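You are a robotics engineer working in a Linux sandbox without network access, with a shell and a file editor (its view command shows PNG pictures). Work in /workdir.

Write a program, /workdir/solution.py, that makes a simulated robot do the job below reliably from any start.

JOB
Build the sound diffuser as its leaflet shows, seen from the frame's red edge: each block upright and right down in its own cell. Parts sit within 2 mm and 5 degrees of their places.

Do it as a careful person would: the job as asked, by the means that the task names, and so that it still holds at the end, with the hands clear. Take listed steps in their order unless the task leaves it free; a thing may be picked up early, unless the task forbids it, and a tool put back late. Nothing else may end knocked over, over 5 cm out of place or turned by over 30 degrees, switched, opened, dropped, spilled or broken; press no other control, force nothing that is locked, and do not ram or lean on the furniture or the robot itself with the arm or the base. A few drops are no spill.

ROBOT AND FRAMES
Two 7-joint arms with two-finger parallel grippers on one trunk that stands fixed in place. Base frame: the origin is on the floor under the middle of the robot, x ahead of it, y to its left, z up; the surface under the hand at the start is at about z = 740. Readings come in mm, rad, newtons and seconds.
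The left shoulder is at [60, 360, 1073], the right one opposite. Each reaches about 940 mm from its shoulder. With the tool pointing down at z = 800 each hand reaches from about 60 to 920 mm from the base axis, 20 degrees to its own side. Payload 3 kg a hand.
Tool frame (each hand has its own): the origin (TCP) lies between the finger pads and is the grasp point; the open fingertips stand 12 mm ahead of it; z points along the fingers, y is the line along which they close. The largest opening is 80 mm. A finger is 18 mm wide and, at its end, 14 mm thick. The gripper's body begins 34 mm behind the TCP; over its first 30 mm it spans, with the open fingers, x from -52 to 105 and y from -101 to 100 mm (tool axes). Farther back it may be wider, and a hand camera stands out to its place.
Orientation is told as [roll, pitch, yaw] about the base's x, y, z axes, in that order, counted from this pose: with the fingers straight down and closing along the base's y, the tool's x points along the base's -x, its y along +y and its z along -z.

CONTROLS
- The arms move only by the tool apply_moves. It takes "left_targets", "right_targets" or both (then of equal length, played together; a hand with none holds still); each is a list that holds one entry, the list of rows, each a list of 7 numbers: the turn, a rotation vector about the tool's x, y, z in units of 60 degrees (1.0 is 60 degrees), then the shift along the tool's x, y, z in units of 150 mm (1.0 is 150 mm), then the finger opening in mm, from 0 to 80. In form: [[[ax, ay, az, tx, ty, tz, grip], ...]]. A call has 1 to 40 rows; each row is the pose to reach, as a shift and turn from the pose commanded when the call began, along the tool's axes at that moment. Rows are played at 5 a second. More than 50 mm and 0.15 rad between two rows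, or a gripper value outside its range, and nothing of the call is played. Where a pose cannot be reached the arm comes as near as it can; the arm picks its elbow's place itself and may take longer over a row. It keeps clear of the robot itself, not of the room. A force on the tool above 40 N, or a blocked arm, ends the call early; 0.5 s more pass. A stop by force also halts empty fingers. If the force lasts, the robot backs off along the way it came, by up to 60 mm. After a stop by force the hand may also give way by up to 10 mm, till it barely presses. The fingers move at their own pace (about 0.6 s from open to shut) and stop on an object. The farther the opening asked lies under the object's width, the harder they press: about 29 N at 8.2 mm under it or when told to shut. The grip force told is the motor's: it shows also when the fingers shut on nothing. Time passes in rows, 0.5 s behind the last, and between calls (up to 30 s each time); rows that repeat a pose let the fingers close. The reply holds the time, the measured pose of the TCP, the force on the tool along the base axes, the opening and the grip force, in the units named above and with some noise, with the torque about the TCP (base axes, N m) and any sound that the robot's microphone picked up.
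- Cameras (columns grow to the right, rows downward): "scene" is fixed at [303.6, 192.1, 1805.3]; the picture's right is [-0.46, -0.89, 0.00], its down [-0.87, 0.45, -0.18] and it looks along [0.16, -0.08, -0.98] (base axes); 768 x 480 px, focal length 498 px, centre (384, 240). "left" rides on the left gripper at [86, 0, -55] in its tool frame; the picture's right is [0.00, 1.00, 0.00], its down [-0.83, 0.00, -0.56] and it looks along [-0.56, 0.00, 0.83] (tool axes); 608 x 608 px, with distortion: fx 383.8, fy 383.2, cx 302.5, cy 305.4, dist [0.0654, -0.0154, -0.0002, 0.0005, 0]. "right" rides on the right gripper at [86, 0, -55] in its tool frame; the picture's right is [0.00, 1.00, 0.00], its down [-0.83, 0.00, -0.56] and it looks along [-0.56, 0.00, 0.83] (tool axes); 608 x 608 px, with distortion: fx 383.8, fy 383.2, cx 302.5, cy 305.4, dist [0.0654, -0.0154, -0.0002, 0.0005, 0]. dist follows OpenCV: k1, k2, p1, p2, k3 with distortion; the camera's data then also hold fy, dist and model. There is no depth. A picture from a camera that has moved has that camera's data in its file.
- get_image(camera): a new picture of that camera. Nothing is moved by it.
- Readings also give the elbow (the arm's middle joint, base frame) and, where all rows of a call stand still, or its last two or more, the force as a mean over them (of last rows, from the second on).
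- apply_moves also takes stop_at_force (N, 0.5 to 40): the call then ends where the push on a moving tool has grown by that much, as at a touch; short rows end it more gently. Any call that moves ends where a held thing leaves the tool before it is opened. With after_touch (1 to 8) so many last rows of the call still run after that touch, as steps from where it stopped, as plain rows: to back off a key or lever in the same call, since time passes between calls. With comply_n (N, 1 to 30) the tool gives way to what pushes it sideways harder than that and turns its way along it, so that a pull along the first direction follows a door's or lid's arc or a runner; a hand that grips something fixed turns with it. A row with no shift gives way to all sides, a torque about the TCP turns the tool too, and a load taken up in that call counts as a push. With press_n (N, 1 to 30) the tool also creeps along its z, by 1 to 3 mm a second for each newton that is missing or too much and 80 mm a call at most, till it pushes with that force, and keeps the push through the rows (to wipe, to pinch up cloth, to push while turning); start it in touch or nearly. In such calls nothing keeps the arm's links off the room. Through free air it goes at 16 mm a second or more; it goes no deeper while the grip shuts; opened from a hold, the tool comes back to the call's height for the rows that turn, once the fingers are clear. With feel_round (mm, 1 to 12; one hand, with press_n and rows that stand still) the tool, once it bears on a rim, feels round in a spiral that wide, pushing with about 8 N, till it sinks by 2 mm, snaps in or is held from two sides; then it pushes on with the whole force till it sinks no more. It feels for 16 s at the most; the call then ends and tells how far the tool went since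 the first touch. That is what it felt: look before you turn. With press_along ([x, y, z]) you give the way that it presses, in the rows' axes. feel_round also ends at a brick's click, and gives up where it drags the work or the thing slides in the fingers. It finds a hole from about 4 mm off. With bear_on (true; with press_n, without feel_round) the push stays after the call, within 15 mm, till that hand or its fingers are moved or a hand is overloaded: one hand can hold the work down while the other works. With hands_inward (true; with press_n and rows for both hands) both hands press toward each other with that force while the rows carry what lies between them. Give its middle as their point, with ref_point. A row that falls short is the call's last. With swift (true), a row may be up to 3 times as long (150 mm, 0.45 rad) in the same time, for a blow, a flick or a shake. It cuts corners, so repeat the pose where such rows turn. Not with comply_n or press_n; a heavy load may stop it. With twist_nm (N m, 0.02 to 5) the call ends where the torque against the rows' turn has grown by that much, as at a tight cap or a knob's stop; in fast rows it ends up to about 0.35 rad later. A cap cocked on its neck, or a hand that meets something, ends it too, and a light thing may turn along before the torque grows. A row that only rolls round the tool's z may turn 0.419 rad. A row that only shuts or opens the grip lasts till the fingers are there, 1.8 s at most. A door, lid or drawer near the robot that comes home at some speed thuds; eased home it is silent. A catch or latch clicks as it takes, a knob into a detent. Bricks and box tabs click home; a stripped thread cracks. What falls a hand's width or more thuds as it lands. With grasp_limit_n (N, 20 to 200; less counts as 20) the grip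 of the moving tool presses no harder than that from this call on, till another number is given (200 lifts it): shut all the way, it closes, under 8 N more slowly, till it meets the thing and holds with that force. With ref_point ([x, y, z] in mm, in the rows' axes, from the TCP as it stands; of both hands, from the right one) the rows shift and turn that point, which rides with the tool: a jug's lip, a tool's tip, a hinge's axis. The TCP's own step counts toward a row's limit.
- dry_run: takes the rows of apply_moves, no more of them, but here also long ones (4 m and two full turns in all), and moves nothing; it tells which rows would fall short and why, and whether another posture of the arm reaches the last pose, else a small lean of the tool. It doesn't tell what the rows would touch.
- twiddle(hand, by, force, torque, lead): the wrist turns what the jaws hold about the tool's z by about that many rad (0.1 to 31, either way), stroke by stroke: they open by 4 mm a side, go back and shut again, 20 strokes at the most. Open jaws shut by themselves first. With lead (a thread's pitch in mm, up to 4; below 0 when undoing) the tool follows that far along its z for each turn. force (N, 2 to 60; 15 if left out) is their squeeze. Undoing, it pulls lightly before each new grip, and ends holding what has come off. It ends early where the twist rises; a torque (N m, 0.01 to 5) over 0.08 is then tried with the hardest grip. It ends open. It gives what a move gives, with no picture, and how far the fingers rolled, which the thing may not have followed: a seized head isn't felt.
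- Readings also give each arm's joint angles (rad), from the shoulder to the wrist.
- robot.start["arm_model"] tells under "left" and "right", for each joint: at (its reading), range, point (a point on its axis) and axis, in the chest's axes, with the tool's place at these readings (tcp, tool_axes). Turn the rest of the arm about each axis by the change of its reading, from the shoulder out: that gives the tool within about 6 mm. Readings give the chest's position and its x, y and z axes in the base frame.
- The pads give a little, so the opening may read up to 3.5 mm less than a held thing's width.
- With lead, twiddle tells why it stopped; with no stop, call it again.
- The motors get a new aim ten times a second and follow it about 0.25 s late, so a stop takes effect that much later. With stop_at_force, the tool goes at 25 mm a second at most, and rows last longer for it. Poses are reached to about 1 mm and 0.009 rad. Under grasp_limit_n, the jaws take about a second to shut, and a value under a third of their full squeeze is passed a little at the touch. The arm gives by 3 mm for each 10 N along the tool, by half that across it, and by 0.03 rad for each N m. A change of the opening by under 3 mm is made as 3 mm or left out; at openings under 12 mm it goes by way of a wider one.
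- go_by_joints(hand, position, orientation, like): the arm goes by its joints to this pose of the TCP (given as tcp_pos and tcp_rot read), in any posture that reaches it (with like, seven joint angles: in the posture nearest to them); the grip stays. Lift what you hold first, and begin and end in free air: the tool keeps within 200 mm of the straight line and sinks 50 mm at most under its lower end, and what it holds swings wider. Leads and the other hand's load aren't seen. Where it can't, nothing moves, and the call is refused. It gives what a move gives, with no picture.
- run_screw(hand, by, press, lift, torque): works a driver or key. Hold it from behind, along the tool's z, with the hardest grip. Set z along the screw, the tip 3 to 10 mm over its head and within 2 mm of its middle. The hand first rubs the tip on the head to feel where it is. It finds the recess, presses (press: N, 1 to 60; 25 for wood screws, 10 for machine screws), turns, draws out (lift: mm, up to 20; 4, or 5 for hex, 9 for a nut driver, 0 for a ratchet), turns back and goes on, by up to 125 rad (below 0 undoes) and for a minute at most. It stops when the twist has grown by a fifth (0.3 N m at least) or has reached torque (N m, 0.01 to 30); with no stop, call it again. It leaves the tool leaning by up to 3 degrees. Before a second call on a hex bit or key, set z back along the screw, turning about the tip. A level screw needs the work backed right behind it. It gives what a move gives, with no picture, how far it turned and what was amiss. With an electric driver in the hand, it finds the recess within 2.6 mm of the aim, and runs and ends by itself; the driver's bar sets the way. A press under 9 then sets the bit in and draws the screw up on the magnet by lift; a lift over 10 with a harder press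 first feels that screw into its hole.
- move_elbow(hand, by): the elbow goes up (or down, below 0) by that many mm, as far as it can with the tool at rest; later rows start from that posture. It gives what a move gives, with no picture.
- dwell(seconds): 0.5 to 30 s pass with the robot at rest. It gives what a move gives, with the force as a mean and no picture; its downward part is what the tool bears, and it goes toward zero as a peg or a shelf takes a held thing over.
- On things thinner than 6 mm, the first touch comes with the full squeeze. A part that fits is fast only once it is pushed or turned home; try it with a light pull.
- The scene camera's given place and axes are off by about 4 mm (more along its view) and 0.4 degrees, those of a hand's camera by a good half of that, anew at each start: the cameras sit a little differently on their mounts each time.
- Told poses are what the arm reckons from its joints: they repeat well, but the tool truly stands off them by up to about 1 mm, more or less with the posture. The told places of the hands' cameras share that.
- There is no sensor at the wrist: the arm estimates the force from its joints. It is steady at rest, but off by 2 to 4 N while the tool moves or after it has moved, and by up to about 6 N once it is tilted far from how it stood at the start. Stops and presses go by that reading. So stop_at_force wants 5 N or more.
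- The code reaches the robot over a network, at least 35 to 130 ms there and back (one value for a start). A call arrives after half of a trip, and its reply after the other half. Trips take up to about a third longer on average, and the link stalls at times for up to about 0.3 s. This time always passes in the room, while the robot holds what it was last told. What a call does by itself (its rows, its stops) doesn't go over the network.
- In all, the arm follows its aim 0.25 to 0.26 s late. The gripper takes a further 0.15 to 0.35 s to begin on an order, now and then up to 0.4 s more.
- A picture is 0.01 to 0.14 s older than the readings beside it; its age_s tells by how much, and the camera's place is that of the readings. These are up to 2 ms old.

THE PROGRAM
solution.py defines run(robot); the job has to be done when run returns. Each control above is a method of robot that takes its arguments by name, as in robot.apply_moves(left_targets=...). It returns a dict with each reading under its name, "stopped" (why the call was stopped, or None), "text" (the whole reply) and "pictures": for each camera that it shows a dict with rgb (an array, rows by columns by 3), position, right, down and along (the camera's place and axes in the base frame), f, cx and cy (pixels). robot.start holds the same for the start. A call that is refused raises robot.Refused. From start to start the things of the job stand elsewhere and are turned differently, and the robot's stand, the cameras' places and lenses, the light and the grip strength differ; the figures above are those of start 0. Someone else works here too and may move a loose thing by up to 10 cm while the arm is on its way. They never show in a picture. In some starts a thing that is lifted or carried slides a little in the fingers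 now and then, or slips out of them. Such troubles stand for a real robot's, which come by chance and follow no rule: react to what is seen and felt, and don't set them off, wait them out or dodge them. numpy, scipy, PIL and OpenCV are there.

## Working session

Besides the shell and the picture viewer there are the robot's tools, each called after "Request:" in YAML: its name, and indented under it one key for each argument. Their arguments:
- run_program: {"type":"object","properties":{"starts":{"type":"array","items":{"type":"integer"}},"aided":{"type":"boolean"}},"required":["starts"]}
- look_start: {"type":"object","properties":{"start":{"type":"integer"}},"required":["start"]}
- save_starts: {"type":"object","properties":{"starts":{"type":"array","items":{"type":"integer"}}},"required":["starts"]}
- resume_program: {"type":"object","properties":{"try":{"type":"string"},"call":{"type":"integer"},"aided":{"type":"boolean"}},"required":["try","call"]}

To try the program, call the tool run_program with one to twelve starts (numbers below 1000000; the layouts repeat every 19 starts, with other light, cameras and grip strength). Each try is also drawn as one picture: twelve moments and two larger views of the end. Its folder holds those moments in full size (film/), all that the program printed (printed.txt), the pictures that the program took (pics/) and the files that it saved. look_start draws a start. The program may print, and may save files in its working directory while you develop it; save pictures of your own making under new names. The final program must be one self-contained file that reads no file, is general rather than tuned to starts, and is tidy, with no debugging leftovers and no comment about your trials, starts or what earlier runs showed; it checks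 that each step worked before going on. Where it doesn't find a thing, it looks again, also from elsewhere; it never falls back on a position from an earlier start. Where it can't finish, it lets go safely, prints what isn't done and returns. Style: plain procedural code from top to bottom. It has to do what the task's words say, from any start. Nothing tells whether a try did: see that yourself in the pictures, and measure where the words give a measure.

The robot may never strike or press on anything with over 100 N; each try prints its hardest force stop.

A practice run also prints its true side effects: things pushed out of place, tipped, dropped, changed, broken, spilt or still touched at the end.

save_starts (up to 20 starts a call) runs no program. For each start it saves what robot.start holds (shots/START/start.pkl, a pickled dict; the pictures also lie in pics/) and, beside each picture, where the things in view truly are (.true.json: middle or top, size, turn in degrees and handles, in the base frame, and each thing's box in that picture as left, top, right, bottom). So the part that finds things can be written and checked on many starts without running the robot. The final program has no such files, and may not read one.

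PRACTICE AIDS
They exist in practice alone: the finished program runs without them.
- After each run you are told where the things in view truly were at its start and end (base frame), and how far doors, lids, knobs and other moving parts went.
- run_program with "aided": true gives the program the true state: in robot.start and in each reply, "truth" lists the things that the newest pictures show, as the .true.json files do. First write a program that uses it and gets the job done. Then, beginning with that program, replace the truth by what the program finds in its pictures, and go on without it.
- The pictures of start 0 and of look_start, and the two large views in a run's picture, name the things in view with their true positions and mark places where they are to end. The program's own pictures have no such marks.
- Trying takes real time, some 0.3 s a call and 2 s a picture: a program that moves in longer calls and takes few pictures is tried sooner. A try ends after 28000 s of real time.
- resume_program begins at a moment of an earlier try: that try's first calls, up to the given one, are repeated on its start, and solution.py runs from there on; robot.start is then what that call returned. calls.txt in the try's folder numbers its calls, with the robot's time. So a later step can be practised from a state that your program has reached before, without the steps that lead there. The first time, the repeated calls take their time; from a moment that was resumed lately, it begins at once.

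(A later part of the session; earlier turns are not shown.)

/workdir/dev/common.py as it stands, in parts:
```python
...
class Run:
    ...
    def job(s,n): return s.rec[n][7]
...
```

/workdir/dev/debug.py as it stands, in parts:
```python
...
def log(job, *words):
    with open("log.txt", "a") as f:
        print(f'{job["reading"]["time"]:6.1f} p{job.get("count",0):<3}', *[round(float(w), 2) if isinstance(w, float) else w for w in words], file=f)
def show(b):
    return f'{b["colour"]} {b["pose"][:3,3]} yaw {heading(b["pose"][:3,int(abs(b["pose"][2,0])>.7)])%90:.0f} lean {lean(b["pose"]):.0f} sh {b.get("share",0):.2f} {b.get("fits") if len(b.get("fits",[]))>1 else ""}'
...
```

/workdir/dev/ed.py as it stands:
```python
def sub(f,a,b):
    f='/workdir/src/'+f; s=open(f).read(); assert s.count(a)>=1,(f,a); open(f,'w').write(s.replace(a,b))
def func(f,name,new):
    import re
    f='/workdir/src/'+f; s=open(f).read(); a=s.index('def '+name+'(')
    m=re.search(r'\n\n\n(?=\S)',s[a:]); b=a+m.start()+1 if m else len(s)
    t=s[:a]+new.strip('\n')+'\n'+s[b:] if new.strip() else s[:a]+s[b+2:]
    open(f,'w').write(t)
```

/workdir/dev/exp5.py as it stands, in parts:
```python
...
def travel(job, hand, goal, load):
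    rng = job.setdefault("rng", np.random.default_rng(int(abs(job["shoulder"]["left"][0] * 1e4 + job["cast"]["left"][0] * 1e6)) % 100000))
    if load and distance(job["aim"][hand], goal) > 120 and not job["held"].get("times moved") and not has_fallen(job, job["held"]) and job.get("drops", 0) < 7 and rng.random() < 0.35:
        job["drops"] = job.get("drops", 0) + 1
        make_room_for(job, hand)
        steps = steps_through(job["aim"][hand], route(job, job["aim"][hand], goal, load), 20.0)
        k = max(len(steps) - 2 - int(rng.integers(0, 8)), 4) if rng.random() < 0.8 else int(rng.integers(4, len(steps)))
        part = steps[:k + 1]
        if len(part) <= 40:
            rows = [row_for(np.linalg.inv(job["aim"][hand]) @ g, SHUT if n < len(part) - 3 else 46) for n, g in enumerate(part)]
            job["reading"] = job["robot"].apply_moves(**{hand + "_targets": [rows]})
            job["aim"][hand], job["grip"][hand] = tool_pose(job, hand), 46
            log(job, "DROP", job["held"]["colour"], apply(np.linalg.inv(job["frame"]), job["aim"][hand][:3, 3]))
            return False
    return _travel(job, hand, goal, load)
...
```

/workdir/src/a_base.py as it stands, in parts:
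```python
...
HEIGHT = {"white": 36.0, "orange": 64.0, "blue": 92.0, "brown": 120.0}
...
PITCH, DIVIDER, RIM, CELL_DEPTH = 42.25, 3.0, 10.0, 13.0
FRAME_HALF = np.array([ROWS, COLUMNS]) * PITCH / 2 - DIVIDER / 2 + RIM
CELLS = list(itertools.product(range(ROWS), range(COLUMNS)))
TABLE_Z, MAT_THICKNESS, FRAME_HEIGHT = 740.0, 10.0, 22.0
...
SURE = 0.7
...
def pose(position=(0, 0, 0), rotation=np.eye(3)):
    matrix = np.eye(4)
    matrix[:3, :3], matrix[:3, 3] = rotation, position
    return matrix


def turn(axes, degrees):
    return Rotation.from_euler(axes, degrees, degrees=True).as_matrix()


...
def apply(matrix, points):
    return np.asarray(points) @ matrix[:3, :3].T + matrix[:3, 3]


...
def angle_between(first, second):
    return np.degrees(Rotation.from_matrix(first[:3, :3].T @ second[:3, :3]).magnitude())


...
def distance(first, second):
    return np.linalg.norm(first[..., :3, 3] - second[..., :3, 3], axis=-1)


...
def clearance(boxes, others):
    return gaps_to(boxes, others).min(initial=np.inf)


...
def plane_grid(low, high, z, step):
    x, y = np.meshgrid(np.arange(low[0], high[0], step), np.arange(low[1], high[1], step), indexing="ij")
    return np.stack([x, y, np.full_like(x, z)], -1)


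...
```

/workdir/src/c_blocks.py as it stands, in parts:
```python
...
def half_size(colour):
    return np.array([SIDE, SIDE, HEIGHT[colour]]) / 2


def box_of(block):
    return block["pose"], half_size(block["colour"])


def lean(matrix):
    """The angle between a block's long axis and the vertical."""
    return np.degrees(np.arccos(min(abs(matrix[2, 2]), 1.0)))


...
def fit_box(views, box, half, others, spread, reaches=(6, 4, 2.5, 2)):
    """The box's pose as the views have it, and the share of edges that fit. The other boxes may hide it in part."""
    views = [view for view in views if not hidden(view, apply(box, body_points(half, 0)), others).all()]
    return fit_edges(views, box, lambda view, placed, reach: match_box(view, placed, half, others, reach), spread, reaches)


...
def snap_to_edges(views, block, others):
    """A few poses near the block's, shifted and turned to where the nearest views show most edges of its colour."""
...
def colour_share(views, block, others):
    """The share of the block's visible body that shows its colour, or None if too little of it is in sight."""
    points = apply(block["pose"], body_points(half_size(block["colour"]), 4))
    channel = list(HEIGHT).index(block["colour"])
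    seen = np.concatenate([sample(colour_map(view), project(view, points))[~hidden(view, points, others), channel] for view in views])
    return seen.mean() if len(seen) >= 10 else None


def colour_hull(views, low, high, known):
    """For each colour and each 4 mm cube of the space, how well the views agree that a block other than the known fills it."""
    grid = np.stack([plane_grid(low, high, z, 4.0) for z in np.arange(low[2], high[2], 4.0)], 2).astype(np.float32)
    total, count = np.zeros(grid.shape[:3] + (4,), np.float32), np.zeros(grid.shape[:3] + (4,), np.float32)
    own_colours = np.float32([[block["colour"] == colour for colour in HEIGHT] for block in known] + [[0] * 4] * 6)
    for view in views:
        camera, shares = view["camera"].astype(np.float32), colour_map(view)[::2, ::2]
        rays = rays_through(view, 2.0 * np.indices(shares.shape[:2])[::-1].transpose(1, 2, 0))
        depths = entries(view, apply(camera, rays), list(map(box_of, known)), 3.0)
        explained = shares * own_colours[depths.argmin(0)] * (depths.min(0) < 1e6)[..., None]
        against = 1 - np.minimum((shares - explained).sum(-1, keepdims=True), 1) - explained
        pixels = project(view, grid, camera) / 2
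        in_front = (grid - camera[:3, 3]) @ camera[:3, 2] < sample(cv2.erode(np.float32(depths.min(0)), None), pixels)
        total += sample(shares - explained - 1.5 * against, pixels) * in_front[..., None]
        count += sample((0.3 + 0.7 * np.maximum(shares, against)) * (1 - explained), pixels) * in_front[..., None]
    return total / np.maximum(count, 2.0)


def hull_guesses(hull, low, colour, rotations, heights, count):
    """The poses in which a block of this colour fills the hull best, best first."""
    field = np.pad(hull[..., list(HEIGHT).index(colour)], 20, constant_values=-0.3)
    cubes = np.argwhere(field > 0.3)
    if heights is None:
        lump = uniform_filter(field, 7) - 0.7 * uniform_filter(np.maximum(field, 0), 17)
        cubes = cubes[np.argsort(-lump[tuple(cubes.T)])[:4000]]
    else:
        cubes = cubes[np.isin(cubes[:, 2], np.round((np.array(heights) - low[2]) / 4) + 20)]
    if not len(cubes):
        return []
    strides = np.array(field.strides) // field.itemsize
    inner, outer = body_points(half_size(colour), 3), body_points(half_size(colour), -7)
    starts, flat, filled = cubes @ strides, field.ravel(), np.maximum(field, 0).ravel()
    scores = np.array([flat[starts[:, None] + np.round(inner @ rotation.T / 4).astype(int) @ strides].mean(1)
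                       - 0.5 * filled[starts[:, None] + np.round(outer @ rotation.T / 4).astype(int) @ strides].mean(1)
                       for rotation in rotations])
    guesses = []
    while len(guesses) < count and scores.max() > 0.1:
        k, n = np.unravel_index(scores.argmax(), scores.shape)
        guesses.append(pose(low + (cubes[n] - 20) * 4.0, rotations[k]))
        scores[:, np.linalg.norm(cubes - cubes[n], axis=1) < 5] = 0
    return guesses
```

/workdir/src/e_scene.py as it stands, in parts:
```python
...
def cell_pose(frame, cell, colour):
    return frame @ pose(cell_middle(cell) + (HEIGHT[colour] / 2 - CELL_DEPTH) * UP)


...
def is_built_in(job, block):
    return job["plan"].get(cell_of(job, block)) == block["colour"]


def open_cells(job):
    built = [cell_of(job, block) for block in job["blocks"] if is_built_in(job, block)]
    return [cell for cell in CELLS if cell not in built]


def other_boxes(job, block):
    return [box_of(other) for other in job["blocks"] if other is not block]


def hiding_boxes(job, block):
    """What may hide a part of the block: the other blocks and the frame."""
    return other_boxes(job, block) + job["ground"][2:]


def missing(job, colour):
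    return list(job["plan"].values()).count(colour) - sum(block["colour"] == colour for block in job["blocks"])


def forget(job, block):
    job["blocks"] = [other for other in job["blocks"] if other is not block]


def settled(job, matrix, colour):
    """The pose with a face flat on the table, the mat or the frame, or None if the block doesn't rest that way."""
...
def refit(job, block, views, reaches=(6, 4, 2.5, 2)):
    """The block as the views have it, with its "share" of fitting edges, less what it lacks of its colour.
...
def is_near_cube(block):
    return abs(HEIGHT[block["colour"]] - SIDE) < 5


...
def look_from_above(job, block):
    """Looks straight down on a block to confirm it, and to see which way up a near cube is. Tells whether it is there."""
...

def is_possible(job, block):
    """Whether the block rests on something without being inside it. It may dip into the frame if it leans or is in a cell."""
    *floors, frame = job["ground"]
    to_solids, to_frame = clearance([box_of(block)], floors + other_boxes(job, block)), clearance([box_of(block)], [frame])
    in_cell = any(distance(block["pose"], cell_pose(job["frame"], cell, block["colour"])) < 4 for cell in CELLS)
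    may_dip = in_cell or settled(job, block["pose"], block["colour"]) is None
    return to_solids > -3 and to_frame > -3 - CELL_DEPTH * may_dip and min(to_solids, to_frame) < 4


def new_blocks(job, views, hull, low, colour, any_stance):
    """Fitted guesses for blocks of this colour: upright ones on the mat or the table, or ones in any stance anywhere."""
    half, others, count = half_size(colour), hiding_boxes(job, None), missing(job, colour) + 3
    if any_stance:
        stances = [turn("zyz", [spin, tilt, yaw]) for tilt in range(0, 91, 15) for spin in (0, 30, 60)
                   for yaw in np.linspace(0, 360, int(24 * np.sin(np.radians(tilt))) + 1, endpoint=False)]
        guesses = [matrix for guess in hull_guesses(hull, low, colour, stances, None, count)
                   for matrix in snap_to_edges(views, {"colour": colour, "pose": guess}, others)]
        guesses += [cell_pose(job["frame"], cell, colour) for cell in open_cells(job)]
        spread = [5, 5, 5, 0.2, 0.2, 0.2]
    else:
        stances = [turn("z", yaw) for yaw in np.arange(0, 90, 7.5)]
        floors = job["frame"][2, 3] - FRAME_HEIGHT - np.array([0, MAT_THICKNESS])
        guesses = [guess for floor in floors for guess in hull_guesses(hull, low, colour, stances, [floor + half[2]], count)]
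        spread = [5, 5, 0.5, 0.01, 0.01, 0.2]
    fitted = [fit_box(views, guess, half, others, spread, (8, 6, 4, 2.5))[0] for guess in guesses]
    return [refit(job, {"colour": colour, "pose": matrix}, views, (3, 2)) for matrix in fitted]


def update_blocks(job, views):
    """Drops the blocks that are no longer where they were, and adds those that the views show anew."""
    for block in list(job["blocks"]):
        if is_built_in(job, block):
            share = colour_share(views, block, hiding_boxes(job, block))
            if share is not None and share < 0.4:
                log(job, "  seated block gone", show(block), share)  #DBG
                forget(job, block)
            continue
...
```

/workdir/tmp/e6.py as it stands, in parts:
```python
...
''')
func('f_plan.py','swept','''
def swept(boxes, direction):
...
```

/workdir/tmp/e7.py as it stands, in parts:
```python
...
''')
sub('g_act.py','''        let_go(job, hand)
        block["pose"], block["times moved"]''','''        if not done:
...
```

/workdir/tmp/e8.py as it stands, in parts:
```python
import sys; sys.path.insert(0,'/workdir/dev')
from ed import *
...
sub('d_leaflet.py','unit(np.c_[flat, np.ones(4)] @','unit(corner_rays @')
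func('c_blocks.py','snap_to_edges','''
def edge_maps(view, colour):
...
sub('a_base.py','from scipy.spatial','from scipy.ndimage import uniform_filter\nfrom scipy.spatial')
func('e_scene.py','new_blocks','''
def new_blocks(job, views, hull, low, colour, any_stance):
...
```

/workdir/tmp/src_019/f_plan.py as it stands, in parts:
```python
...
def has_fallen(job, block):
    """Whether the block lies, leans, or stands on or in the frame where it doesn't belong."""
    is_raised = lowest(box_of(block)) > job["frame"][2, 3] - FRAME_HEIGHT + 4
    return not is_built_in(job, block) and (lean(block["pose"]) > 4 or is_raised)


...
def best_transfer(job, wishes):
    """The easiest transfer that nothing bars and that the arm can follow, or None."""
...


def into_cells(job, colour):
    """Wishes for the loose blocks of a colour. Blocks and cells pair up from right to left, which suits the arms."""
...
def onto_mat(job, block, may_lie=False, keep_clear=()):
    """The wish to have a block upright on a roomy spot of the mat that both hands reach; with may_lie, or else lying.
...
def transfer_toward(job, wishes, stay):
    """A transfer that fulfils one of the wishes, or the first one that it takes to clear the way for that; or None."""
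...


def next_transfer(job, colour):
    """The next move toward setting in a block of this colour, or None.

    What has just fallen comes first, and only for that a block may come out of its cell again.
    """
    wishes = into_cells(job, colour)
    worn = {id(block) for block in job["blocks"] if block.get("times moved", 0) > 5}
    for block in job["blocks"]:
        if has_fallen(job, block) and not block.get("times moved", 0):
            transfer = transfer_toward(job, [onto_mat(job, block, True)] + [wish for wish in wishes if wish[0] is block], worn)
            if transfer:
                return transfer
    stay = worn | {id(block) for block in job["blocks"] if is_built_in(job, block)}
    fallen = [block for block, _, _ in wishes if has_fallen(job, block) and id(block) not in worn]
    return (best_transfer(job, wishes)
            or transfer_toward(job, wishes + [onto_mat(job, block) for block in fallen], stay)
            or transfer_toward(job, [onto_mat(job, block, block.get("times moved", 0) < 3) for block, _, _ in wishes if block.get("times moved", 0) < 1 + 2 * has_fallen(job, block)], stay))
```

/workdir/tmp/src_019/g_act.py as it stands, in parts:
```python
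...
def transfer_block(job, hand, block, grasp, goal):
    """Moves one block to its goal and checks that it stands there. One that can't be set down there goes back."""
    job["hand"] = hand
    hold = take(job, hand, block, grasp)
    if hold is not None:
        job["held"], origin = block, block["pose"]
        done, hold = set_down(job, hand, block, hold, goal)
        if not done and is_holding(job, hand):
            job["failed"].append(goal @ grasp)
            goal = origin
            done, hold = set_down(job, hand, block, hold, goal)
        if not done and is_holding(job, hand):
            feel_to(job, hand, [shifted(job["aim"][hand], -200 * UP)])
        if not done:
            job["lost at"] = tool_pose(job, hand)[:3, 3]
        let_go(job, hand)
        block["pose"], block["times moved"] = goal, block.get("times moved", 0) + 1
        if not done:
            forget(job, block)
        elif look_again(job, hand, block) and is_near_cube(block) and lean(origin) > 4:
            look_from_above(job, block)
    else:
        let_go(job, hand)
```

```bash
cd /workdir; cp -r src tmp/src_020; cat > tmp/e1.py <<'EOF'
import sys; sys.path.insert(0,'/workdir/dev')
from ed import *
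sub('c_blocks.py','''def colour_hull(views, low, high, known):
    """For each colour and each 4 mm cube of the space, how well the views agree that a block other than the known fills it."""
    grid = np.stack([plane_grid(low, high, z, 4.0) for z in np.arange(low[2], high[2], 4.0)], 2).astype(np.float32)
''','''def colour_hull(views, corner, size, known):
    """For each colour and each 4 mm cube of a space, how well the views agree that a block other than the known fills it."""
    grid = np.float32(apply(corner, 4.0 * np.moveaxis(np.indices(np.int32(size) // 4), 0, -1)))
''')
sub('c_blocks.py','''def hull_guesses(hull, low, colour, rotations, heights, count):
    """The poses in which a block of this colour fills the hull best, best first."""''','''def hull_guesses(hull, colour, rotations, heights, count):
    """The poses, counted from the hull's corner, in which a block of this colour fills it best; best first."""''')
sub('c_blocks.py','np.round((np.array(heights) - low[2]) / 4) + 20','np.round(np.array(heights) / 4) + 20')
sub('c_blocks.py','pose(low + (cubes[n] - 20) * 4.0, rotations[k])','pose((cubes[n] - 20) * 4.0, rotations[k])')
func('e_scene.py','new_blocks','''
def new_blocks(job, views, hull, corner, colour, any_stance):
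    """Fitted guesses for blocks of this colour: upright ones on the mat or the table, or ones in any stance anywhere."""
    half, others, count = half_size(colour), hiding_boxes(job, None), missing(job, colour) + 3
    if any_stance:
        stances = [turn("zyz", [spin, tilt, yaw]) for tilt in range(0, 91, 15) for spin in (0, 30, 60)
                   for yaw in np.linspace(0, 360, int(24 * np.sin(np.radians(tilt))) + 1, endpoint=False)]
        guesses = [matrix for guess in hull_guesses(hull, colour, stances, None, count)
                   for matrix in snap_to_edges(views, {"colour": colour, "pose": corner @ guess}, others)]
        guesses += [cell_pose(job["frame"], cell, colour) for cell in open_cells(job)]
        spread = [5, 5, 5, 0.2, 0.2, 0.2]
    else:
        stances = [turn("z", yaw) for yaw in np.arange(0, 90, 7.5)]
        floors = job["frame"][2, 3] - FRAME_HEIGHT - np.array([0, MAT_THICKNESS]) - corner[2, 3]
        guesses = [corner @ guess for floor in floors for guess in hull_guesses(hull, colour, stances, [floor + half[2]], count)]
        spread = [5, 5, 0.5, 0.01, 0.01, 0.2]
    fitted = [fit_box(views, guess, half, others, spread, (8, 6, 4, 2.5))[0] for guess in guesses]
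    return [refit(job, {"colour": colour, "pose": matrix}, views, (3, 2)) for matrix in fitted]
''')
func('e_scene.py','update_blocks','''
def add_missing_blocks(job, views):
    """Searches the views for the missing blocks: the likely stances and places first, and the clear finds first."""
    front, right, left = job["mat"]
    on_mat, on_table = ((front - 25, right - 25), (FRAME_HALF[0] + 60, left + 25)), ((-330, -440), (170, 440))
    refuted = []
    for any_stance, (low, high), least_share in ((False, on_table, SURE), (True, on_mat, SURE), (False, on_table, 0.6), (True, on_table, 0.55)):
        colours = [colour for colour in HEIGHT if missing(job, colour) > 0]
        if not colours:
            break
        corner = job["frame"] @ pose([*low, -30])
        hull = colour_hull(views, corner, [*np.subtract(high, low), 210], job["blocks"])
        found = [block for colour in colours for block in new_blocks(job, views, hull, corner, colour, any_stance)]
        for block in sorted(found, key=lambda block: (is_near_cube(block), -block["share"])):
            if (block["share"] < least_share or missing(job, block["colour"]) <= 0 or not is_possible(job, block)
                    or any(distance(block["pose"], place) < 5 and angle_between(block["pose"], place) < 10 for place in refuted)):
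                continue
            if (block["share"] >= SURE and not is_near_cube(block)) or look_from_above(job, block):
                job["blocks"].append(block)
                log(job, "  found", show(block), any_stance)  #DBG
            else:
                refuted.append(block["pose"])


def update_blocks(job, views):
    """Drops the blocks that are no longer where they were, and adds those that the views show anew.

    A block in its cell may only be covered by one that isn't found yet, so those in the cells are checked last.
    """
    for block in [block for block in job["blocks"] if not is_built_in(job, block)]:
        block.update(refit(job, block, views))
        if block["share"] < 0.6:
            forget(job, block)
    add_missing_blocks(job, views)
    if len(job["blocks"]) == len(CELLS):
        for block in [block for block in job["blocks"] if is_built_in(job, block)]:
            share = colour_share(views, block, hiding_boxes(job, block))
            if share is not None and share < 0.4:
                log(job, "  seated block gone", show(block), share)  #DBG
                forget(job, block)
        add_missing_blocks(job, views)
''')
func('e_scene.py','is_possible','''
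def is_possible(job, block):
    """Whether the block rests on something without being inside it.

    It may dip into the frame if it leans or is in a cell, and it may have pushed other blocks aside a little.
    """
    *floors, frame = job["ground"]
    to_floors, to_frame, to_blocks = (clearance([box_of(block)], boxes) for boxes in (floors, [frame], other_boxes(job, block)))
    in_cell = any(distance(block["pose"], cell_pose(job["frame"], cell, block["colour"])) < 4 for cell in CELLS)
    may_dip = in_cell or settled(job, block["pose"], block["colour"]) is None
    return to_floors > -3 and to_blocks > -6 and to_frame > -3 - CELL_DEPTH * may_dip and min(to_floors, to_frame, to_blocks) < 4
''')
EOF
python3 tmp/e1.py; grep -n "in_cell = any" src/e_scene.py; sed -n '/^def look_from_above/,/^def is_possible/p' src/e_scene.py; grep -n "above" runs/019_*/log.txt | cut -c1-150 | awk '{print}' | grep -v "sh 0.9\|sh 1.0" | head -50
```

```text
182:    in_cell = any(distance(block["pose"], cell_pose(job["frame"], cell, block["colour"])) < 4 for cell in CELLS)
def look_from_above(job, block):
    """Looks straight down on a block to confirm it, and to see which way up a near cube is. Tells whether it is there."""
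    view = look_closely(job, block["pose"][:3, 3], PLUMB, (0, -50, 50, -100, 100))
    seen = refit(job, block, [view])
    if is_near_cube(block):
        axis = short_axis(view, *box_of(seen), hiding_boxes(job, block))
        seen = refit(job, {**block, "pose": seen["pose"] @ pose(rotation=np.roll(np.eye(3), 2 - axis, 1))}, [view])
    log(job, "  above", show(seen), seen["pose"][:3, 3] - block["pose"][:3, 3])  #DBG
    if seen["share"] > 0.55 and is_near_cube(block):
        block["pose"] = seen["pose"]
    return seen["share"] > 0.55


def is_possible(job, block):
runs/019_start12/log.txt:26:  80.5 p21    above white [458.5 195.9 768.3] yaw 18 lean 0 sh 0.89  [-0.4 -0.3 -0. ]
runs/019_start12/log.txt:69: 228.8 p48    above white [ 384.3 -168.1  762.6] yaw 89 lean 88 sh 0.25  [ 0.2 -0.5 -3.3]
runs/019_start12/log.txt:70: 230.1 p49    above white [ 381.2 -166.2  768.3] yaw 2 lean 89 sh 0.36  [-2.9  1.   2.1]
runs/019_start12/log.txt:71: 237.4 p50    above white [ 385.1 -380.   770.8] yaw 16 lean 67 sh 0.22  [-1.4  1.2 -1.6]
runs/019_start12/log.txt:74: 297.1 p59    above white [ 624.7 -101.4  778.3] yaw 0 lean 90 sh 0.05  [ 1.3 -0.4  1. ]
runs/019_start12/log.txt:75: 304.9 p60    above white [376.9 329.9 759.3] yaw 3 lean 81 sh 0.61  [-3.3 -0.5 -1.5]
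runs/019_start12/log.txt:91: 386.2 p74    above white [ 624.5 -101.4  777.3] yaw 90 lean 0 sh 0.50  [ 1.1 -0.2  0. ]
runs/019_start12/log.txt:92: 393.5 p75    above white [384.3 231.1 762.5] yaw 90 lean 75 sh 0.49  [-0.   0.1 -0.6]
runs/019_start12/log.txt:95: 444.7 p84    above white [ 624.4 -101.2  777.3] yaw 90 lean 0 sh 0.57  [ 1.  -0.2  0. ]
runs/019_start12/log.txt:103: 505.0 p96    above white [383.7 189.7 763.6] yaw 88 lean 17 sh 0.47  [0.3 1.2 2. ]
runs/019_start12/log.txt:104: 506.4 p97    above white [384.9 191.2 769.6] yaw 86 lean 89 sh 0.49  [-0.1  0.4  2.3]
runs/019_start12/log.txt:105: 507.7 p98    above white [386.5 206.2 765.9] yaw 88 lean 87 sh 0.50  [ 1.8 -2.4 -0.8]
runs/019_start12/log.txt:106: 509.1 p99    above white [378.5 232.6 759.8] yaw 86 lean 89 sh 0.47  [-1.1 -0.5 -2.1]
runs/019_start12/log.txt:107: 510.4 p100   above white [374.5 183.8 764.4] yaw 0 lean 79 sh 0.52  [-3.3 -4.4 -0.2]
runs/019_start12/log.txt:110: 569.3 p109   above white [376.3 331.1 759.3] yaw 3 lean 90 sh 0.57  [-2.8 -1.8  1. ]
runs/019_start12/log.txt:116: 610.5 p117   above white [384.  171.3 764.3] yaw 85 lean 11 sh 0.45  [ 0.4 -1.3  0.7]
runs/019_start12/log.txt:117: 613.0 p118   above white [383.  188.9 764.5] yaw 1 lean 8 sh 0.38  [2.  1.3 0.9]
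runs/019_start12/log.txt:118: 615.8 p119   above white [382.1  66.1 764.6] yaw 89 lean 20 sh 0.04  [-1.4  0.6  0.9]
runs/019_start12/log.txt:121: 664.6 p128   above white [374.5 336.8 756.6] yaw 4 lean 84 sh 0.30  [-4.6  1.7 -3. ]
runs/019_start12/log.txt:122: 666.0 p129   above white [378.4 330.4 759.2] yaw 89 lean 87 sh 0.47  [-1.4 -1.4 -0.2]
runs/019_start12/log.txt:125: 729.1 p138   above white [374.8 333.3 756.8] yaw 4 lean 84 sh 0.38  [-4.1 -0.6 -2.6]
runs/019_start17/log.txt:69: 216.1 p48    above white [658.3  29.5 790. ] yaw 66 lean 0 sh 0.46  [ 0.7 -0.8 -0. ]
runs/019_start17/log.txt:70: 223.0 p49    above white [ 383.1 -357.8  760.2] yaw 1 lean 18 sh 0.28  [-0.1 -1.3 -1.2]
runs/019_start17/log.txt:71: 224.3 p50    above white [ 382.2 -389.2  760. ] yaw 90 lean 20 sh 0.21  [-1.1  1.  -1.7]
runs/019_start18/log.txt:83: 260.0 p56    above white [319.7 -72.9 768.7] yaw 1 lean 0 sh -0.60  [ 0.2 -0.3  0. ]
```

```bash
cd /workdir; cat > tmp/e2.py <<'EOF'
import sys; sys.path.insert(0,'/workdir/dev')
from ed import *
sub('e_scene.py','''    if seen["share"] > 0.55 and is_near_cube(block):
        block["pose"] = seen["pose"]
    return seen["share"] > 0.55''','''    is_there = seen["share"] > 0.65
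    if is_there and is_near_cube(block):
        block["pose"] = seen["pose"]
    return is_there''')
sub('e_scene.py','((front - 25, right - 25), (FRAME_HALF[0] + 60, left + 25))','((front - 8, right - 8), (FRAME_HALF[0] + 70, left + 8))')
func('f_plan.py','next_transfer','''
def next_transfer(job, colour):
    """The next move toward setting in a block of this colour, or None.

    What has just fallen comes first, and only for that a block may come out of its cell again.
    """
    wishes = into_cells(job, colour)
    loose = [block for block, _, _ in wishes]
    direct = [wish for wish in wishes if lean(wish[0]["pose"]) <= 4]
    worn = {id(block) for block in job["blocks"] if block["moves"] > 5}
    for block in job["blocks"]:
        if has_fallen(job, block) and not block["moves"]:
            transfer = transfer_toward(job, [onto_mat(job, block, True)] + [wish for wish in direct if wish[0] is block], worn)
            if transfer:
                return transfer
    stay = worn | {id(block) for block in job["blocks"] if is_built_in(job, block)}
    fallen = [block for block in loose if has_fallen(job, block) and id(block) not in worn]
    movable = [block for block in loose if block["moves"] < 1 + 2 * has_fallen(job, block)]
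    return (best_transfer(job, direct)
            or transfer_toward(job, direct + [onto_mat(job, block) for block in fallen], stay)
            or transfer_toward(job, [onto_mat(job, block, True) for block in movable], stay))
''')
sub('e_scene.py','job["blocks"].append(block)','job["blocks"].append({**block, "moves": 0})')
sub('g_act.py','''block["pose"], block["times moved"] = goal, block.get("times moved", 0) + 1''','''block["pose"], block["moves"] = goal, block["moves"] + 1''')
EOF
python3 tmp/e2.py; sed -i 's/job\["held"\].get("times moved")/job["held"]["moves"]/' dev/exp5.py; cat dev/t22.py dev/tt.sh; grep -n "times moved" dev/*.py src/*.py; grep -n "move ended" runs/01[3-9]*/log.txt | grep -v "force on the tool changed" | cut -c1-190
```

```text
# offline planner on the dropped states
from common import *
import common, collections, copy
class Rb:
    def dry_run(s,**k): return {'text':'every row is in reach'}
common.make_room_for=lambda *a:None
def stray(job,b):
    return not is_built_in(job,b) and (lean(b['pose'])>4 or b['pose'][2,3]-HEIGHT[b['colour']]/2>job['frame'][2,3]-18)
def kind(job,b):
    loc=apply(np.linalg.inv(job['frame']),b['pose'][:3,3])
    return b['colour'][:2]+('F' if (abs(loc[:2])<FRAME_HALF+10).all() else 'm')+('flat' if np.abs(b['pose'][2,:3]).max()>.997 else 'tilt')+'%d'%lean(b['pose'])
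def play(job,verbose=False):
    job=copy.deepcopy(job); job['robot']=Rb(); n=0
    while n<25:
        if not any(stray(job,b) for b in job['blocks']): return n
        wanted={job['plan'][c] for c in open_cells(job)}
        colour=next(c for c in HEIGHT if c in wanted); tr=next_transfer(job,colour)
        if tr is None: return -1
        h,b,g,goal=tr; cell=cell_of(job,{**b,'pose':goal})
        if verbose: print(f"{h[0]}:{colour[:2]}/{kind(job,b)}{cell_of(job,b) or ''} g{g[:3,3].round()} t{lean(b['pose']@g):.0f}>{lean(goal@g):.0f} y{yaw_of(b['pose']@g):.0f}>{yaw_of(goal@g):.0f} {cell or (goal[:3,3].round(),lean(goal).round())}")
        b['pose']=goal; b['times moved']=b.get('times moved',0)+1; job['hand']=h; n+=1
    return -2
def cases(k):
    return [(i,name,step,job) for i,(name,step,job) in enumerate(pickle.load(open(f'/workdir/tmp/drops{k}.pkl','rb'))) if any(stray(job,b) and b.get('dropped') for b in job['blocks'])]
if __name__=='__main__':
    C=cases(sys.argv[1]); res=collections.Counter(); only=list(map(int,sys.argv[2:])); bad=[]
    for i,name,step,job in C:
        if only and i not in only: continue
        t=time.time(); r=play(job,bool(only)); res[r]+=1
        if r<0 or only: bad.append(i); print(i,name[-7:],step,r,[(kind(job,b),apply(np.linalg.inv(job['frame']),b['pose'][:3,3]).round().tolist()) for b in job['blocks'] if stray(job,b)],'%.0fs'%(time.time()-t),flush=True)
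    print(len(C),sorted(res.items()),*bad)
#!/bin/bash
# tt.sh "cases of 1" "cases of 2"
cd /workdir/dev; export OMP_NUM_THREADS=1 OPENBLAS_NUM_THREADS=1
timeout 560 python3 t22.py 1 $1 > ../tmp/p1.txt 2>&1 & timeout 560 python3 t22.py 2 $2 > ../tmp/p2.txt 2>&1; wait
cat ../tmp/p1.txt ../tmp/p2.txt | sed 's/array//; s/np.float64//; s/  */ /g' | cut -c1-120
dev/drops.py:47:        b['pose']=goal; b['times moved']=b.get('times moved',0)+1; job['hand']=h
dev/t11.py:23:        b['pose']=goal; b['times moved']=b.get('times moved',0)+1; job['hand']=h
dev/t19.py:15:    b['pose']=goal; b['times moved']=b.get('times moved',0)+1; job['hand']=h
dev/t22.py:21:        b['pose']=goal; b['times moved']=b.get('times moved',0)+1; job['hand']=h; n+=1
runs/013_start5/log.txt:97: 217.6 p49  move ended right stopped in row 5 (right hand): the held thing left the tool; the commanded  [-63.1 135.  -33. ] 3.86
runs/014_start2/log.txt:111: 448.3 p94  move ended left  [-0.4 -1.5  4.8] 0.31
runs/014_start2/log.txt:115: 455.0 p95  move ended left  [-0.3  0.6 -4.6] 0.48
runs/014_start4/log.txt:76: 189.0 p39  move ended right stopped in row 5 (right hand): the held thing left the tool; the commanded  [-138.1  135.   -11.3] 3.53
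runs/014_start4/log.txt:95: 254.3 p52  move ended right stopped in row 8 (right hand): the held thing left the tool; the commanded  [-96.2 151.9  -0.2] 80.34
runs/014_start4/log.txt:179: 474.1 p95  move ended right stopped in row 4 (right hand): the held thing left the tool; the commanded  [ -31.5 -177.2  -61.3] 3.86
runs/014_start6/log.txt:249: 578.5 p117 move ended right stopped in row 13 (right hand): the held thing left the tool; the commanded [  24.7 -115.7   -0.4] 2.42
runs/014_start6/log.txt:263: 634.1 p131 move ended left  [-3.1 -0.9 -3.3] 0.63
runs/014_start8/log.txt:229: 512.7 p102 move ended right  [0.7 0.5 4. ] 0.2
runs/014_start8/log.txt:232: 519.6 p103 move ended right  [-1.4  0.2 -5.1] 0.33
runs/014_start8/log.txt:258: 582.9 p116 move ended left  [-0.   2.4 -3.6] 0.5
runs/015_start0/log.txt:1:   5.2 p0   move ended right  [-154.9   60.5    3.6] 0.16
runs/015_start0/log.txt:2:  12.4 p0   move ended right  [-29.8   1.2   0.8] 0.11
runs/016_start0/log.txt:103: 290.7 p55  move ended left  [-5.4 -0.2  2.1] 0.19
runs/016_start0/log.txt:108: 305.9 p57  move ended left stopped in row 7 (left hand): the held thing left the tool; the commanded p [-208.4  -87.2    0.2] 0.37
runs/016_start0/log.txt:155: 501.2 p87  move ended left stopped in row 1 (left hand): the held thing left the tool; the commanded p [ 0.  -6.6  0.1] 23.19
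runs/018_start0/log.txt:49: 132.8 p28  move ended right stopped in row 4 (right hand): the held thing left the tool; the commanded  [-173.9   46.2   -4.1] 67.49
runs/018_start0/log.txt:252: 636.5 p120 move ended right stopped in row 4 (right hand): the held thing left the tool; the commanded  [  44.9 -207.9  -65.7] 3.74
runs/018_start0/log.txt:300: 725.6 p138 move ended right stopped in row 9 (right hand): the held thing left the tool; the commanded  [  39.7 -189.     1.5] 3.1
runs/018_start12/log.txt:59: 144.7 p33  move ended right stopped in row 25 (right hand): the held thing left the tool; the commanded [-0.1  0.1 -0.2] 0.27
runs/018_start12/log.txt:102: 337.0 p71  move ended left stopped in row 8 (left hand): the held thing left the tool; the commanded p [206.9 159.5   0.5] 2.92
runs/018_start13/log.txt:74: 174.8 p38  move ended right stopped in row 9 (right hand): the held thing left the tool; the commanded  [   6.4 -136.9   -0.5] 0.2
runs/018_start15/log.txt:110: 247.0 p54  move ended right stopped in row 4 (right hand): the held thing left the tool; the commanded  [-138.3 -207.6  -42.8] 3.13
runs/018_start15/log.txt:242: 556.3 p113 move ended left stopped in row 7 (left hand): the held thing left the tool; the commanded p [ 43.2 135.8 -22.1] 3.95
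runs/018_start15/log.txt:287: 642.3 p131 move ended left stopped in row 12 (left hand): the held thing left the tool; the commanded  [24.7 78.9 -1. ] 2.18
runs/018_start7/log.txt:290: 654.9 p138 move ended left  [-4.8 -1.  -1.3] 0.22
runs/019_start16/log.txt:119: 343.9 p68  move ended right  [-2.2 -0.7 -4.8] 0.46
runs/019_start16/log.txt:168: 538.9 p105 move ended right  [-3.6 -1.7 -5. ] 0.3
runs/019_start16/log.txt:257: 864.1 p161 move ended right  [ 0.8  0.3 26. ] 0.11
runs/019_start16/log.txt:260: 865.4 p162 move ended right  [-0.7 -1.  28.8] 0.25
runs/019_start16/log.txt:261: 866.6 p162 move ended right  [-1.4 -0.  49.9] 0.48
runs/019_start16/log.txt:263: 868.6 p162 move ended right  [-1.3 -0.4 19.8] 0.79
runs/019_start16/log.txt:266: 869.9 p163 move ended right  [-0.4 -0.8 23.5] 0.8
runs/019_start16/log.txt:267: 871.1 p163 move ended right  [-0.8 -0.4 44.3] 0.84
runs/019_start16/log.txt:269: 873.0 p163 move ended right  [-1.  -0.4 17.4] 0.96
runs/019_start16/log.txt:272: 874.2 p164 move ended right  [-1.2 -1.8 20.9] 1.59
runs/019_start16/log.txt:273: 875.5 p164 move ended right  [-1.  -0.4 41.2] 0.16
runs/019_start16/log.txt:275: 877.4 p164 move ended right  [-3.  -1.6 14.6] 1.59
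runs/019_start16/log.txt:278: 878.7 p165 move ended right  [-2.6 -1.4 18.9] 1.59
runs/019_start16/log.txt:279: 879.9 p165 move ended right  [-0.8  0.2 39.5] 0.17
runs/019_start16/log.txt:281: 881.8 p165 move ended right  [-2.2 -1.9 13.2] 1.66
runs/019_start16/log.txt:284: 883.1 p166 move ended right  [-2.4 -2.7 17. ] 1.7
runs/019_start16/log.txt:285: 884.4 p166 move ended right  [-0.8  0.2 37.8] 0.4
runs/019_start16/log.txt:287: 886.3 p166 move ended right  [-2.1 -1.6 12. ] 1.64
runs/019_start16/log.txt:290: 887.7 p167 move ended right  [-2.8  0.6 16.2] 1.6
runs/019_start16/log.txt:291: 888.9 p167 move ended right  [-0.2 -1.  37.1] 0.5
runs/019_start16/log.txt:293: 890.8 p167 move ended right  [-2.4 -0.7 11.8] 1.95
runs/019_start16/log.txt:296: 892.2 p168 move ended right  [-2.1 -1.5 15.5] 1.98
runs/019_start16/log.txt:297: 893.5 p168 move ended right  [-0.4 -1.1 36.9] 0.0
runs/019_start16/log.txt:299: 895.4 p168 move ended right  [-3.5 -1.1 10.8] 1.98
runs/019_start16/log.txt:302: 896.7 p169 move ended right  [-2.3  0.5 15.8] 2.03
runs/019_start16/log.txt:303: 897.9 p169 move ended right  [-0.4 -0.9 36.9] 0.0
runs/019_start16/log.txt:305: 899.8 p169 move ended right  [-3.8 -1.1 10.9] 2.03
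runs/019_start16/log.txt:308: 901.0 p170 move ended right  [-5.8 -1.9 14.9] 2.02
runs/019_start16/log.txt:309: 902.3 p170 move ended right  [-0.6 -1.1 35.8] 0.0
runs/019_start16/log.txt:311: 904.2 p170 move ended right  [-3.6 -1.2 10.3] 1.62
runs/019_start16/log.txt:314: 905.5 p171 move ended right  [-4.7  0.4 15. ] 1.66
runs/019_start16/log.txt:315: 906.8 p171 move ended right  [-0.4 -0.9 35.7] 0.55
runs/019_start16/log.txt:317: 908.7 p171 move ended right  [-3.4 -1.1 10.4] 1.7
runs/019_start16/log.txt:320: 909.9 p172 move ended right  [-0.5  0.2 14.5] 1.68
runs/019_start16/log.txt:321: 911.2 p172 move ended right  [-1.3 -0.8 35.3] 0.79
runs/019_start16/log.txt:323: 913.1 p172 move ended right  [-2.5 -0.4 10.1] 1.73
runs/019_start16/log.txt:326: 914.4 p173 move ended right  [-3.9 -0.3 14.2] 1.68
runs/019_start16/log.txt:327: 915.6 p173 move ended right  [-0.6 -0.1 35.3] 0.48
runs/019_start16/log.txt:329: 918.6 p173 move ended right  [120.1  -7.3  55.1] 111.2
runs/019_start16/log.txt:330: 919.5 p173 move ended right  [ -0.2   0.3 197.6] 0.42
runs/019_start16/log.txt:331: 924.1 p173 move ended right  [ 0.7  0.2 18.1] 32.83
```

```bash
cd /workdir; ls runs/019_start16 | head -20; sed -n 250,266p runs/019_start16/log.txt | cut -c1-220; head -c 600 runs/019_start16/calls.txt; grep -n " 86[3-6]\.[0-9]" runs/019_start16/calls.txt | cut -c1-300 | head -12
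```

```text
calls.txt
film
film.png
log.txt
pics
printed.txt
solution.py
states.pkl
views.pkl
 834.0 p157   down [ 0.9 -0.2 -0.4] [0.5, -0.4, 1.6]
 836.5 p158   look blue [557.7  25.9 805.1] yaw 1 lean 0 sh 0.83  [-0.6  0.4 -0. ]
 841.2 p158 TRANSFER right blue [ 319.4 -211.8  769.1] yaw 90 lean 90 sh 0.85  grasp [-7.  0. 35.] yaw 90 tilt 45 to (0, 0) 0
 845.7 p159   look blue [ 320.  -212.7  769.1] yaw 90 lean 90 sh 0.58  [ 0.6 -0.9 -0. ]
 852.0 p160   look blue [ 319.3 -213.1  769.1] yaw 90 lean 90 sh 0.83  [-0.7 -0.4  0. ]
 854.0 p160   grip 37.8 29.2 [-0.3  1.1 -0.1]
 860.3 p161   hold 0.98  1.0 0 0 [-0.1  0.3 -0.1] [ 0.  -0.5 -0. ]
 864.1 p161 move ended right  [ 0.8  0.3 26. ] 0.11
 864.1 p162   hold 1.0  1.0 0 0 [-0.2 -0.   0.2] [-0.   0.1  0. ]
 864.1 p162   frame 0.55 [1.4 0.3 0.2] (0, 0)
 865.4 p162 move ended right  [-0.7 -1.  28.8] 0.25
 866.6 p162 move ended right  [-1.4 -0.  49.9] 0.48
 866.6 p162   down [-2.3 -1.3 40.8] [0.4, -0.3, -2.0]
 868.6 p162 move ended right  [-1.3 -0.4 19.8] 0.79
 868.6 p163   hold 1.0  1.0 0 0 [-0.  0.  0.] [-0.   0.2  0. ]
 868.6 p163   frame 0.15 [0. 0. 0.] (0, 0)
 869.9 p163 move ended right  [-0.4 -0.8 23.5] 0.8
1 2.8 s apply_moves
2 4.5 s apply_moves
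3 4.7 s get_image
4 8.0 s apply_moves
5 8.1 s get_image
6 10.6 s apply_moves
7 10.8 s get_image
8 14.0 s apply_moves
9 14.2 s get_image
10 16.4 s apply_moves
11 16.6 s get_image
12 20.4 s apply_moves
13 24.9 s apply_moves
14 25.1 s get_image
15 27.5 s apply_moves
16 27.7 s get_image
17 31.0 s apply_moves
18 31.1 s get_image
19 33.4 s apply_moves
20 33.5 s get_image
21 38.2 s apply_moves
22 42.0 s apply_moves
23 42.1 s get_image
24 43.5 s apply_moves
25 43.7 s get_image
26 45.8 s apply_moves
27 45.9 s get_image
28 47.6 s apply_moves
29 47.8 s get_image
30484:484 864.1 s apply_moves
485:485 864.2 s get_image
486:486 865.4 s apply_moves
487:487 866.6 s apply_moves
```

```bash
cd /workdir; cat > solution.py <<'EOF'
import numpy as np
def run(robot):
    def go(rows):
        r = robot.apply_moves(right_targets=[rows])
        print(r["time"], r["right_tcp_pos"], r["stopped"], "|", r["text"][:330].replace("\n", " "))
    go([[0,0,0,-0.25*k,0,0,80] for k in range(1,9)])
    go([[0,0,0,0,0,0,80]])
    go([[0,0,0,0.25,0,0,80]])
    go([[0,0,0,0.25,0,0,80]])
    go([[0,0,0,-0.25,0,0,80],[0,0,0,-0.5,0,0,80],[0,0,0,-0.53,0,0,80]])
    go([[0,0,0,0.25,0,0,80]])
EOF
```

```text
(no output)
```

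Request:
run_program:
  starts: [0]
  aided: true

```text
start 0: the program ran to its end; ended at 9 s after 6 calls; force stops 0; side effects: none; picture: runs/020_start0/film.png
truly, at the start (base frame, mm): white diffuser block middle [392.0, 38.0, 768.0], turned 67.0 degrees; white diffuser block middle [366.0, -120.0, 768.0], turned -175.0 degrees; white diffuser block middle [301.0, 287.0, 759.0], turned 81.0 degrees; white diffuser block middle [386.0, -228.0, 768.0], turned -90.0 degrees; orange diffuser block middle [386.0, 168.0, 782.0], turned -87.0 degrees; orange diffuser block middle [386.0, -302.0, 782.0], turned -93.0 degrees; orange diffuser block middle [461.0, 242.0, 782.0], turned -90.0 degrees; orange diffuser block middle [462.0, -205.0, 782.0], turned 127.0 degrees; orange diffuser block middle [461.0, 168.0, 782.0], turned -94.0 degrees; blue diffuser block middle [461.0, -302.0, 796.0], turned -90.0 degrees; blue diffuser block middle [536.0, 242.0, 796.0], turned -87.0 degrees; blue diffuser block middle [536.0, -228.0, 796.0], turned -94.0 degrees; blue diffuser block middle [536.0, 168.0, 796.0], turned -90.0 degrees; blue diffuser block middle [536.0, -302.0, 796.0], turned -87.0 degrees; brown diffuser block middle [611.0, 242.0, 810.0], turned -94.0 degrees; brown diffuser block middle [611.0, -228.0, 810.0], turned -90.0 degrees
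truly, at the end (base frame, mm): white diffuser block middle [392.0, 38.0, 768.0], turned 67.0 degrees; white diffuser block middle [366.0, -120.0, 768.0], turned -175.0 degrees; white diffuser block middle [301.0, 287.0, 759.0], turned 81.0 degrees; white diffuser block middle [386.0, -228.0, 768.0], turned -90.0 degrees; orange diffuser block middle [386.0, 168.0, 782.0], turned -87.0 degrees; orange diffuser block middle [386.0, -302.0, 782.0], turned -93.0 degrees; orange diffuser block middle [461.0, 242.0, 782.0], turned -90.0 degrees; orange diffuser block middle [462.0, -205.0, 782.0], turned 127.0 degrees; orange diffuser block middle [461.0, 168.0, 782.0], turned -94.0 degrees; blue diffuser block middle [461.0, -302.0, 796.0], turned -90.0 degrees; blue diffuser block middle [536.0, 242.0, 796.0], turned -87.0 degrees; blue diffuser block middle [536.0, -228.0, 796.0], turned -94.0 degrees; blue diffuser block middle [536.0, 168.0, 796.0], turned -90.0 degrees; blue diffuser block middle [536.0, -302.0, 796.0], turned -87.0 degrees; brown diffuser block middle [611.0, 242.0, 810.0], turned -94.0 degrees; brown diffuser block middle [611.0, -228.0, 810.0], turned -90.0 degrees
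2.3 [824.8, -151.0, 1009.2] None | time: 2.3 left_tcp_pos: [530.2, 454.7, 1018.9] left_tcp_rot: [0.0, -0.002, 0.002] left_ft_force: [1.1, 0.5, 1.2] left_moment: [-0.08, 0.1, 0.01] left_grip_width: 80.1 left_grip_force: 0.0 left_joint angles: [-0.204, -0.14, 0.005, 2.374, 0.002, 0.906, -0.199] left_elbow: [96.9, 367.0, 1396.9] right_tcp_pos: [824.8, -151.0, 1009.2
3.1 [825.0, -151.0, 1009.2] None | time: 3.1 left_tcp_pos: [530.2, 454.7, 1018.9] left_tcp_rot: [0.0, -0.002, 0.002] left_ft_force: [1.1, 0.5, 1.1] left_mean force: [1.08, 0.45, 1.14] left_moment: [-0.07, 0.09, 0.03] left_grip_width: 80.1 left_grip_force: 0.0 left_joint angles: [-0.204, -0.14, 0.005, 2.374, 0.002, 0.906, -0.199] left_elbow: [96.9, 367.0, 1396.9] 
4.4 [787.5, -151.1, 1009.4] None | time: 4.4 left_tcp_pos: [530.3, 454.7, 1018.8] left_tcp_rot: [0.0, -0.002, 0.002] left_ft_force: [0.6, 0.0, 1.1] left_moment: [0.07, 0.08, 0.03] left_grip_width: 80.1 left_grip_force: 0.1 left_joint angles: [-0.204, -0.14, 0.005, 2.374, 0.002, 0.906, -0.199] left_elbow: [96.9, 367.0, 1396.9] right_tcp_pos: [787.5, -151.1, 1009.4
5.3 [749.5, -151.4, 1009.4] None | time: 5.3 left_tcp_pos: [530.1, 454.7, 1019.0] left_tcp_rot: [0.0, -0.002, 0.002] left_ft_force: [-0.6, 0.7, -0.8] left_moment: [0.07, 0.01, -0.07] left_grip_width: 80.1 left_grip_force: 0.0 left_joint angles: [-0.204, -0.14, 0.005, 2.374, 0.002, 0.906, -0.199] left_elbow: [96.9, 367.0, 1396.9] right_tcp_pos: [749.5, -151.4, 100
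7.2 [825.6, -151.7, 1009.2] None | time: 7.2 left_tcp_pos: [530.3, 454.5, 1018.9] left_tcp_rot: [0.0, -0.002, 0.002] left_ft_force: [-0.4, 1.2, -0.6] left_moment: [-0.02, -0.02, 0.03] left_grip_width: 80.1 left_grip_force: 0.0 left_joint angles: [-0.204, -0.14, 0.007, 2.374, 0.002, 0.906, -0.197] left_elbow: [96.9, 367.0, 1396.9] right_tcp_pos: [825.6, -151.7, 10
8.6 [787.6, -151.5, 1009.2] None | time: 8.6 left_tcp_pos: [530.3, 454.4, 1018.9] left_tcp_rot: [0.0, -0.002, 0.002] left_ft_force: [-0.7, 0.4, -0.3] left_moment: [0.09, -0.05, 0.04] left_grip_width: 80.1 left_grip_force: 0.1 left_joint angles: [-0.204, -0.14, 0.005, 2.374, 0.002, 0.906, -0.197] left_elbow: [96.9, 367.0, 1396.9] right_tcp_pos: [787.6, -151.5, 100
```

```bash
cd /workdir; sed -i 's/r\["text"\]\[:330\]/r["text"][r["text"].index("chest axes")+60:]/; s/print(r\["time"\]/print(list(r)[-8:] if r["time"]<3 else "", r["time"]/' solution.py; cat >> solution.py <<'EOF'
    go([[0,0,0,0.33*k,0.0,0,80] for k in range(1,7)])
EOF
```

```text
(no output)
```

Request:
resume_program:
  try: "020_start0"
  call: 2

```text
start 0: the program ran to its end; ended at 12 s after 7 calls; force stops 0; side effects: none; picture: runs/021_start0/film.png
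truly, at the start (base frame, mm): white diffuser block middle [392.0, 38.0, 768.0], turned 67.0 degrees; white diffuser block middle [366.0, -120.0, 768.0], turned -175.0 degrees; white diffuser block middle [301.0, 287.0, 759.0], turned 81.0 degrees; white diffuser block middle [386.0, -228.0, 768.0], turned -90.0 degrees; orange diffuser block middle [386.0, 168.0, 782.0], turned -87.0 degrees; orange diffuser block middle [386.0, -302.0, 782.0], turned -93.0 degrees; orange diffuser block middle [461.0, 242.0, 782.0], turned -90.0 degrees; orange diffuser block middle [462.0, -205.0, 782.0], turned 127.0 degrees; orange diffuser block middle [461.0, 168.0, 782.0], turned -94.0 degrees; blue diffuser block middle [461.0, -302.0, 796.0], turned -90.0 degrees; blue diffuser block middle [536.0, 242.0, 796.0], turned -87.0 degrees; blue diffuser block middle [536.0, -228.0, 796.0], turned -94.0 degrees; blue diffuser block middle [536.0, 168.0, 796.0], turned -90.0 degrees; blue diffuser block middle [536.0, -302.0, 796.0], turned -87.0 degrees; brown diffuser block middle [611.0, 242.0, 810.0], turned -94.0 degrees; brown diffuser block middle [611.0, -228.0, 810.0], turned -90.0 degrees
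truly, at the end (base frame, mm): white diffuser block middle [392.0, 38.0, 768.0], turned 67.0 degrees; white diffuser block middle [366.0, -120.0, 768.0], turned -175.0 degrees; white diffuser block middle [301.0, 287.0, 759.0], turned 81.0 degrees; white diffuser block middle [386.0, -228.0, 768.0], turned -90.0 degrees; orange diffuser block middle [386.0, 168.0, 782.0], turned -87.0 degrees; orange diffuser block middle [386.0, -302.0, 782.0], turned -93.0 degrees; orange diffuser block middle [461.0, 242.0, 782.0], turned -90.0 degrees; orange diffuser block middle [462.0, -205.0, 782.0], turned 127.0 degrees; orange diffuser block middle [461.0, 168.0, 782.0], turned -94.0 degrees; blue diffuser block middle [461.0, -302.0, 796.0], turned -90.0 degrees; blue diffuser block middle [536.0, 242.0, 796.0], turned -87.0 degrees; blue diffuser block middle [536.0, -228.0, 796.0], turned -94.0 degrees; blue diffuser block middle [536.0, 168.0, 796.0], turned -90.0 degrees; blue diffuser block middle [536.0, -302.0, 796.0], turned -87.0 degrees; brown diffuser block middle [611.0, 242.0, 810.0], turned -94.0 degrees; brown diffuser block middle [611.0, -228.0, 810.0], turned -90.0 degrees
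 3.9 [824.6, -151.1, 1009.5] None | 0.0, 1.0]]
 4.7 [824.7, -151.0, 1009.5] None | 0]]
 5.9 [787.0, -151.6, 1008.5] None | 0.0, 1.0]]
 6.8 [749.3, -151.5, 1009.5] None |  [-0.0002, 0.0001, 1.0]]
 8.3 [825.8, -151.6, 1008.1] None | 0]]
 9.7 [788.5, -152.1, 1008.8] None | 0.0, 1.0]]
 11.7 [491.1, -152.1, 1008.5] None | .0001, 0.0, 1.0]]
```

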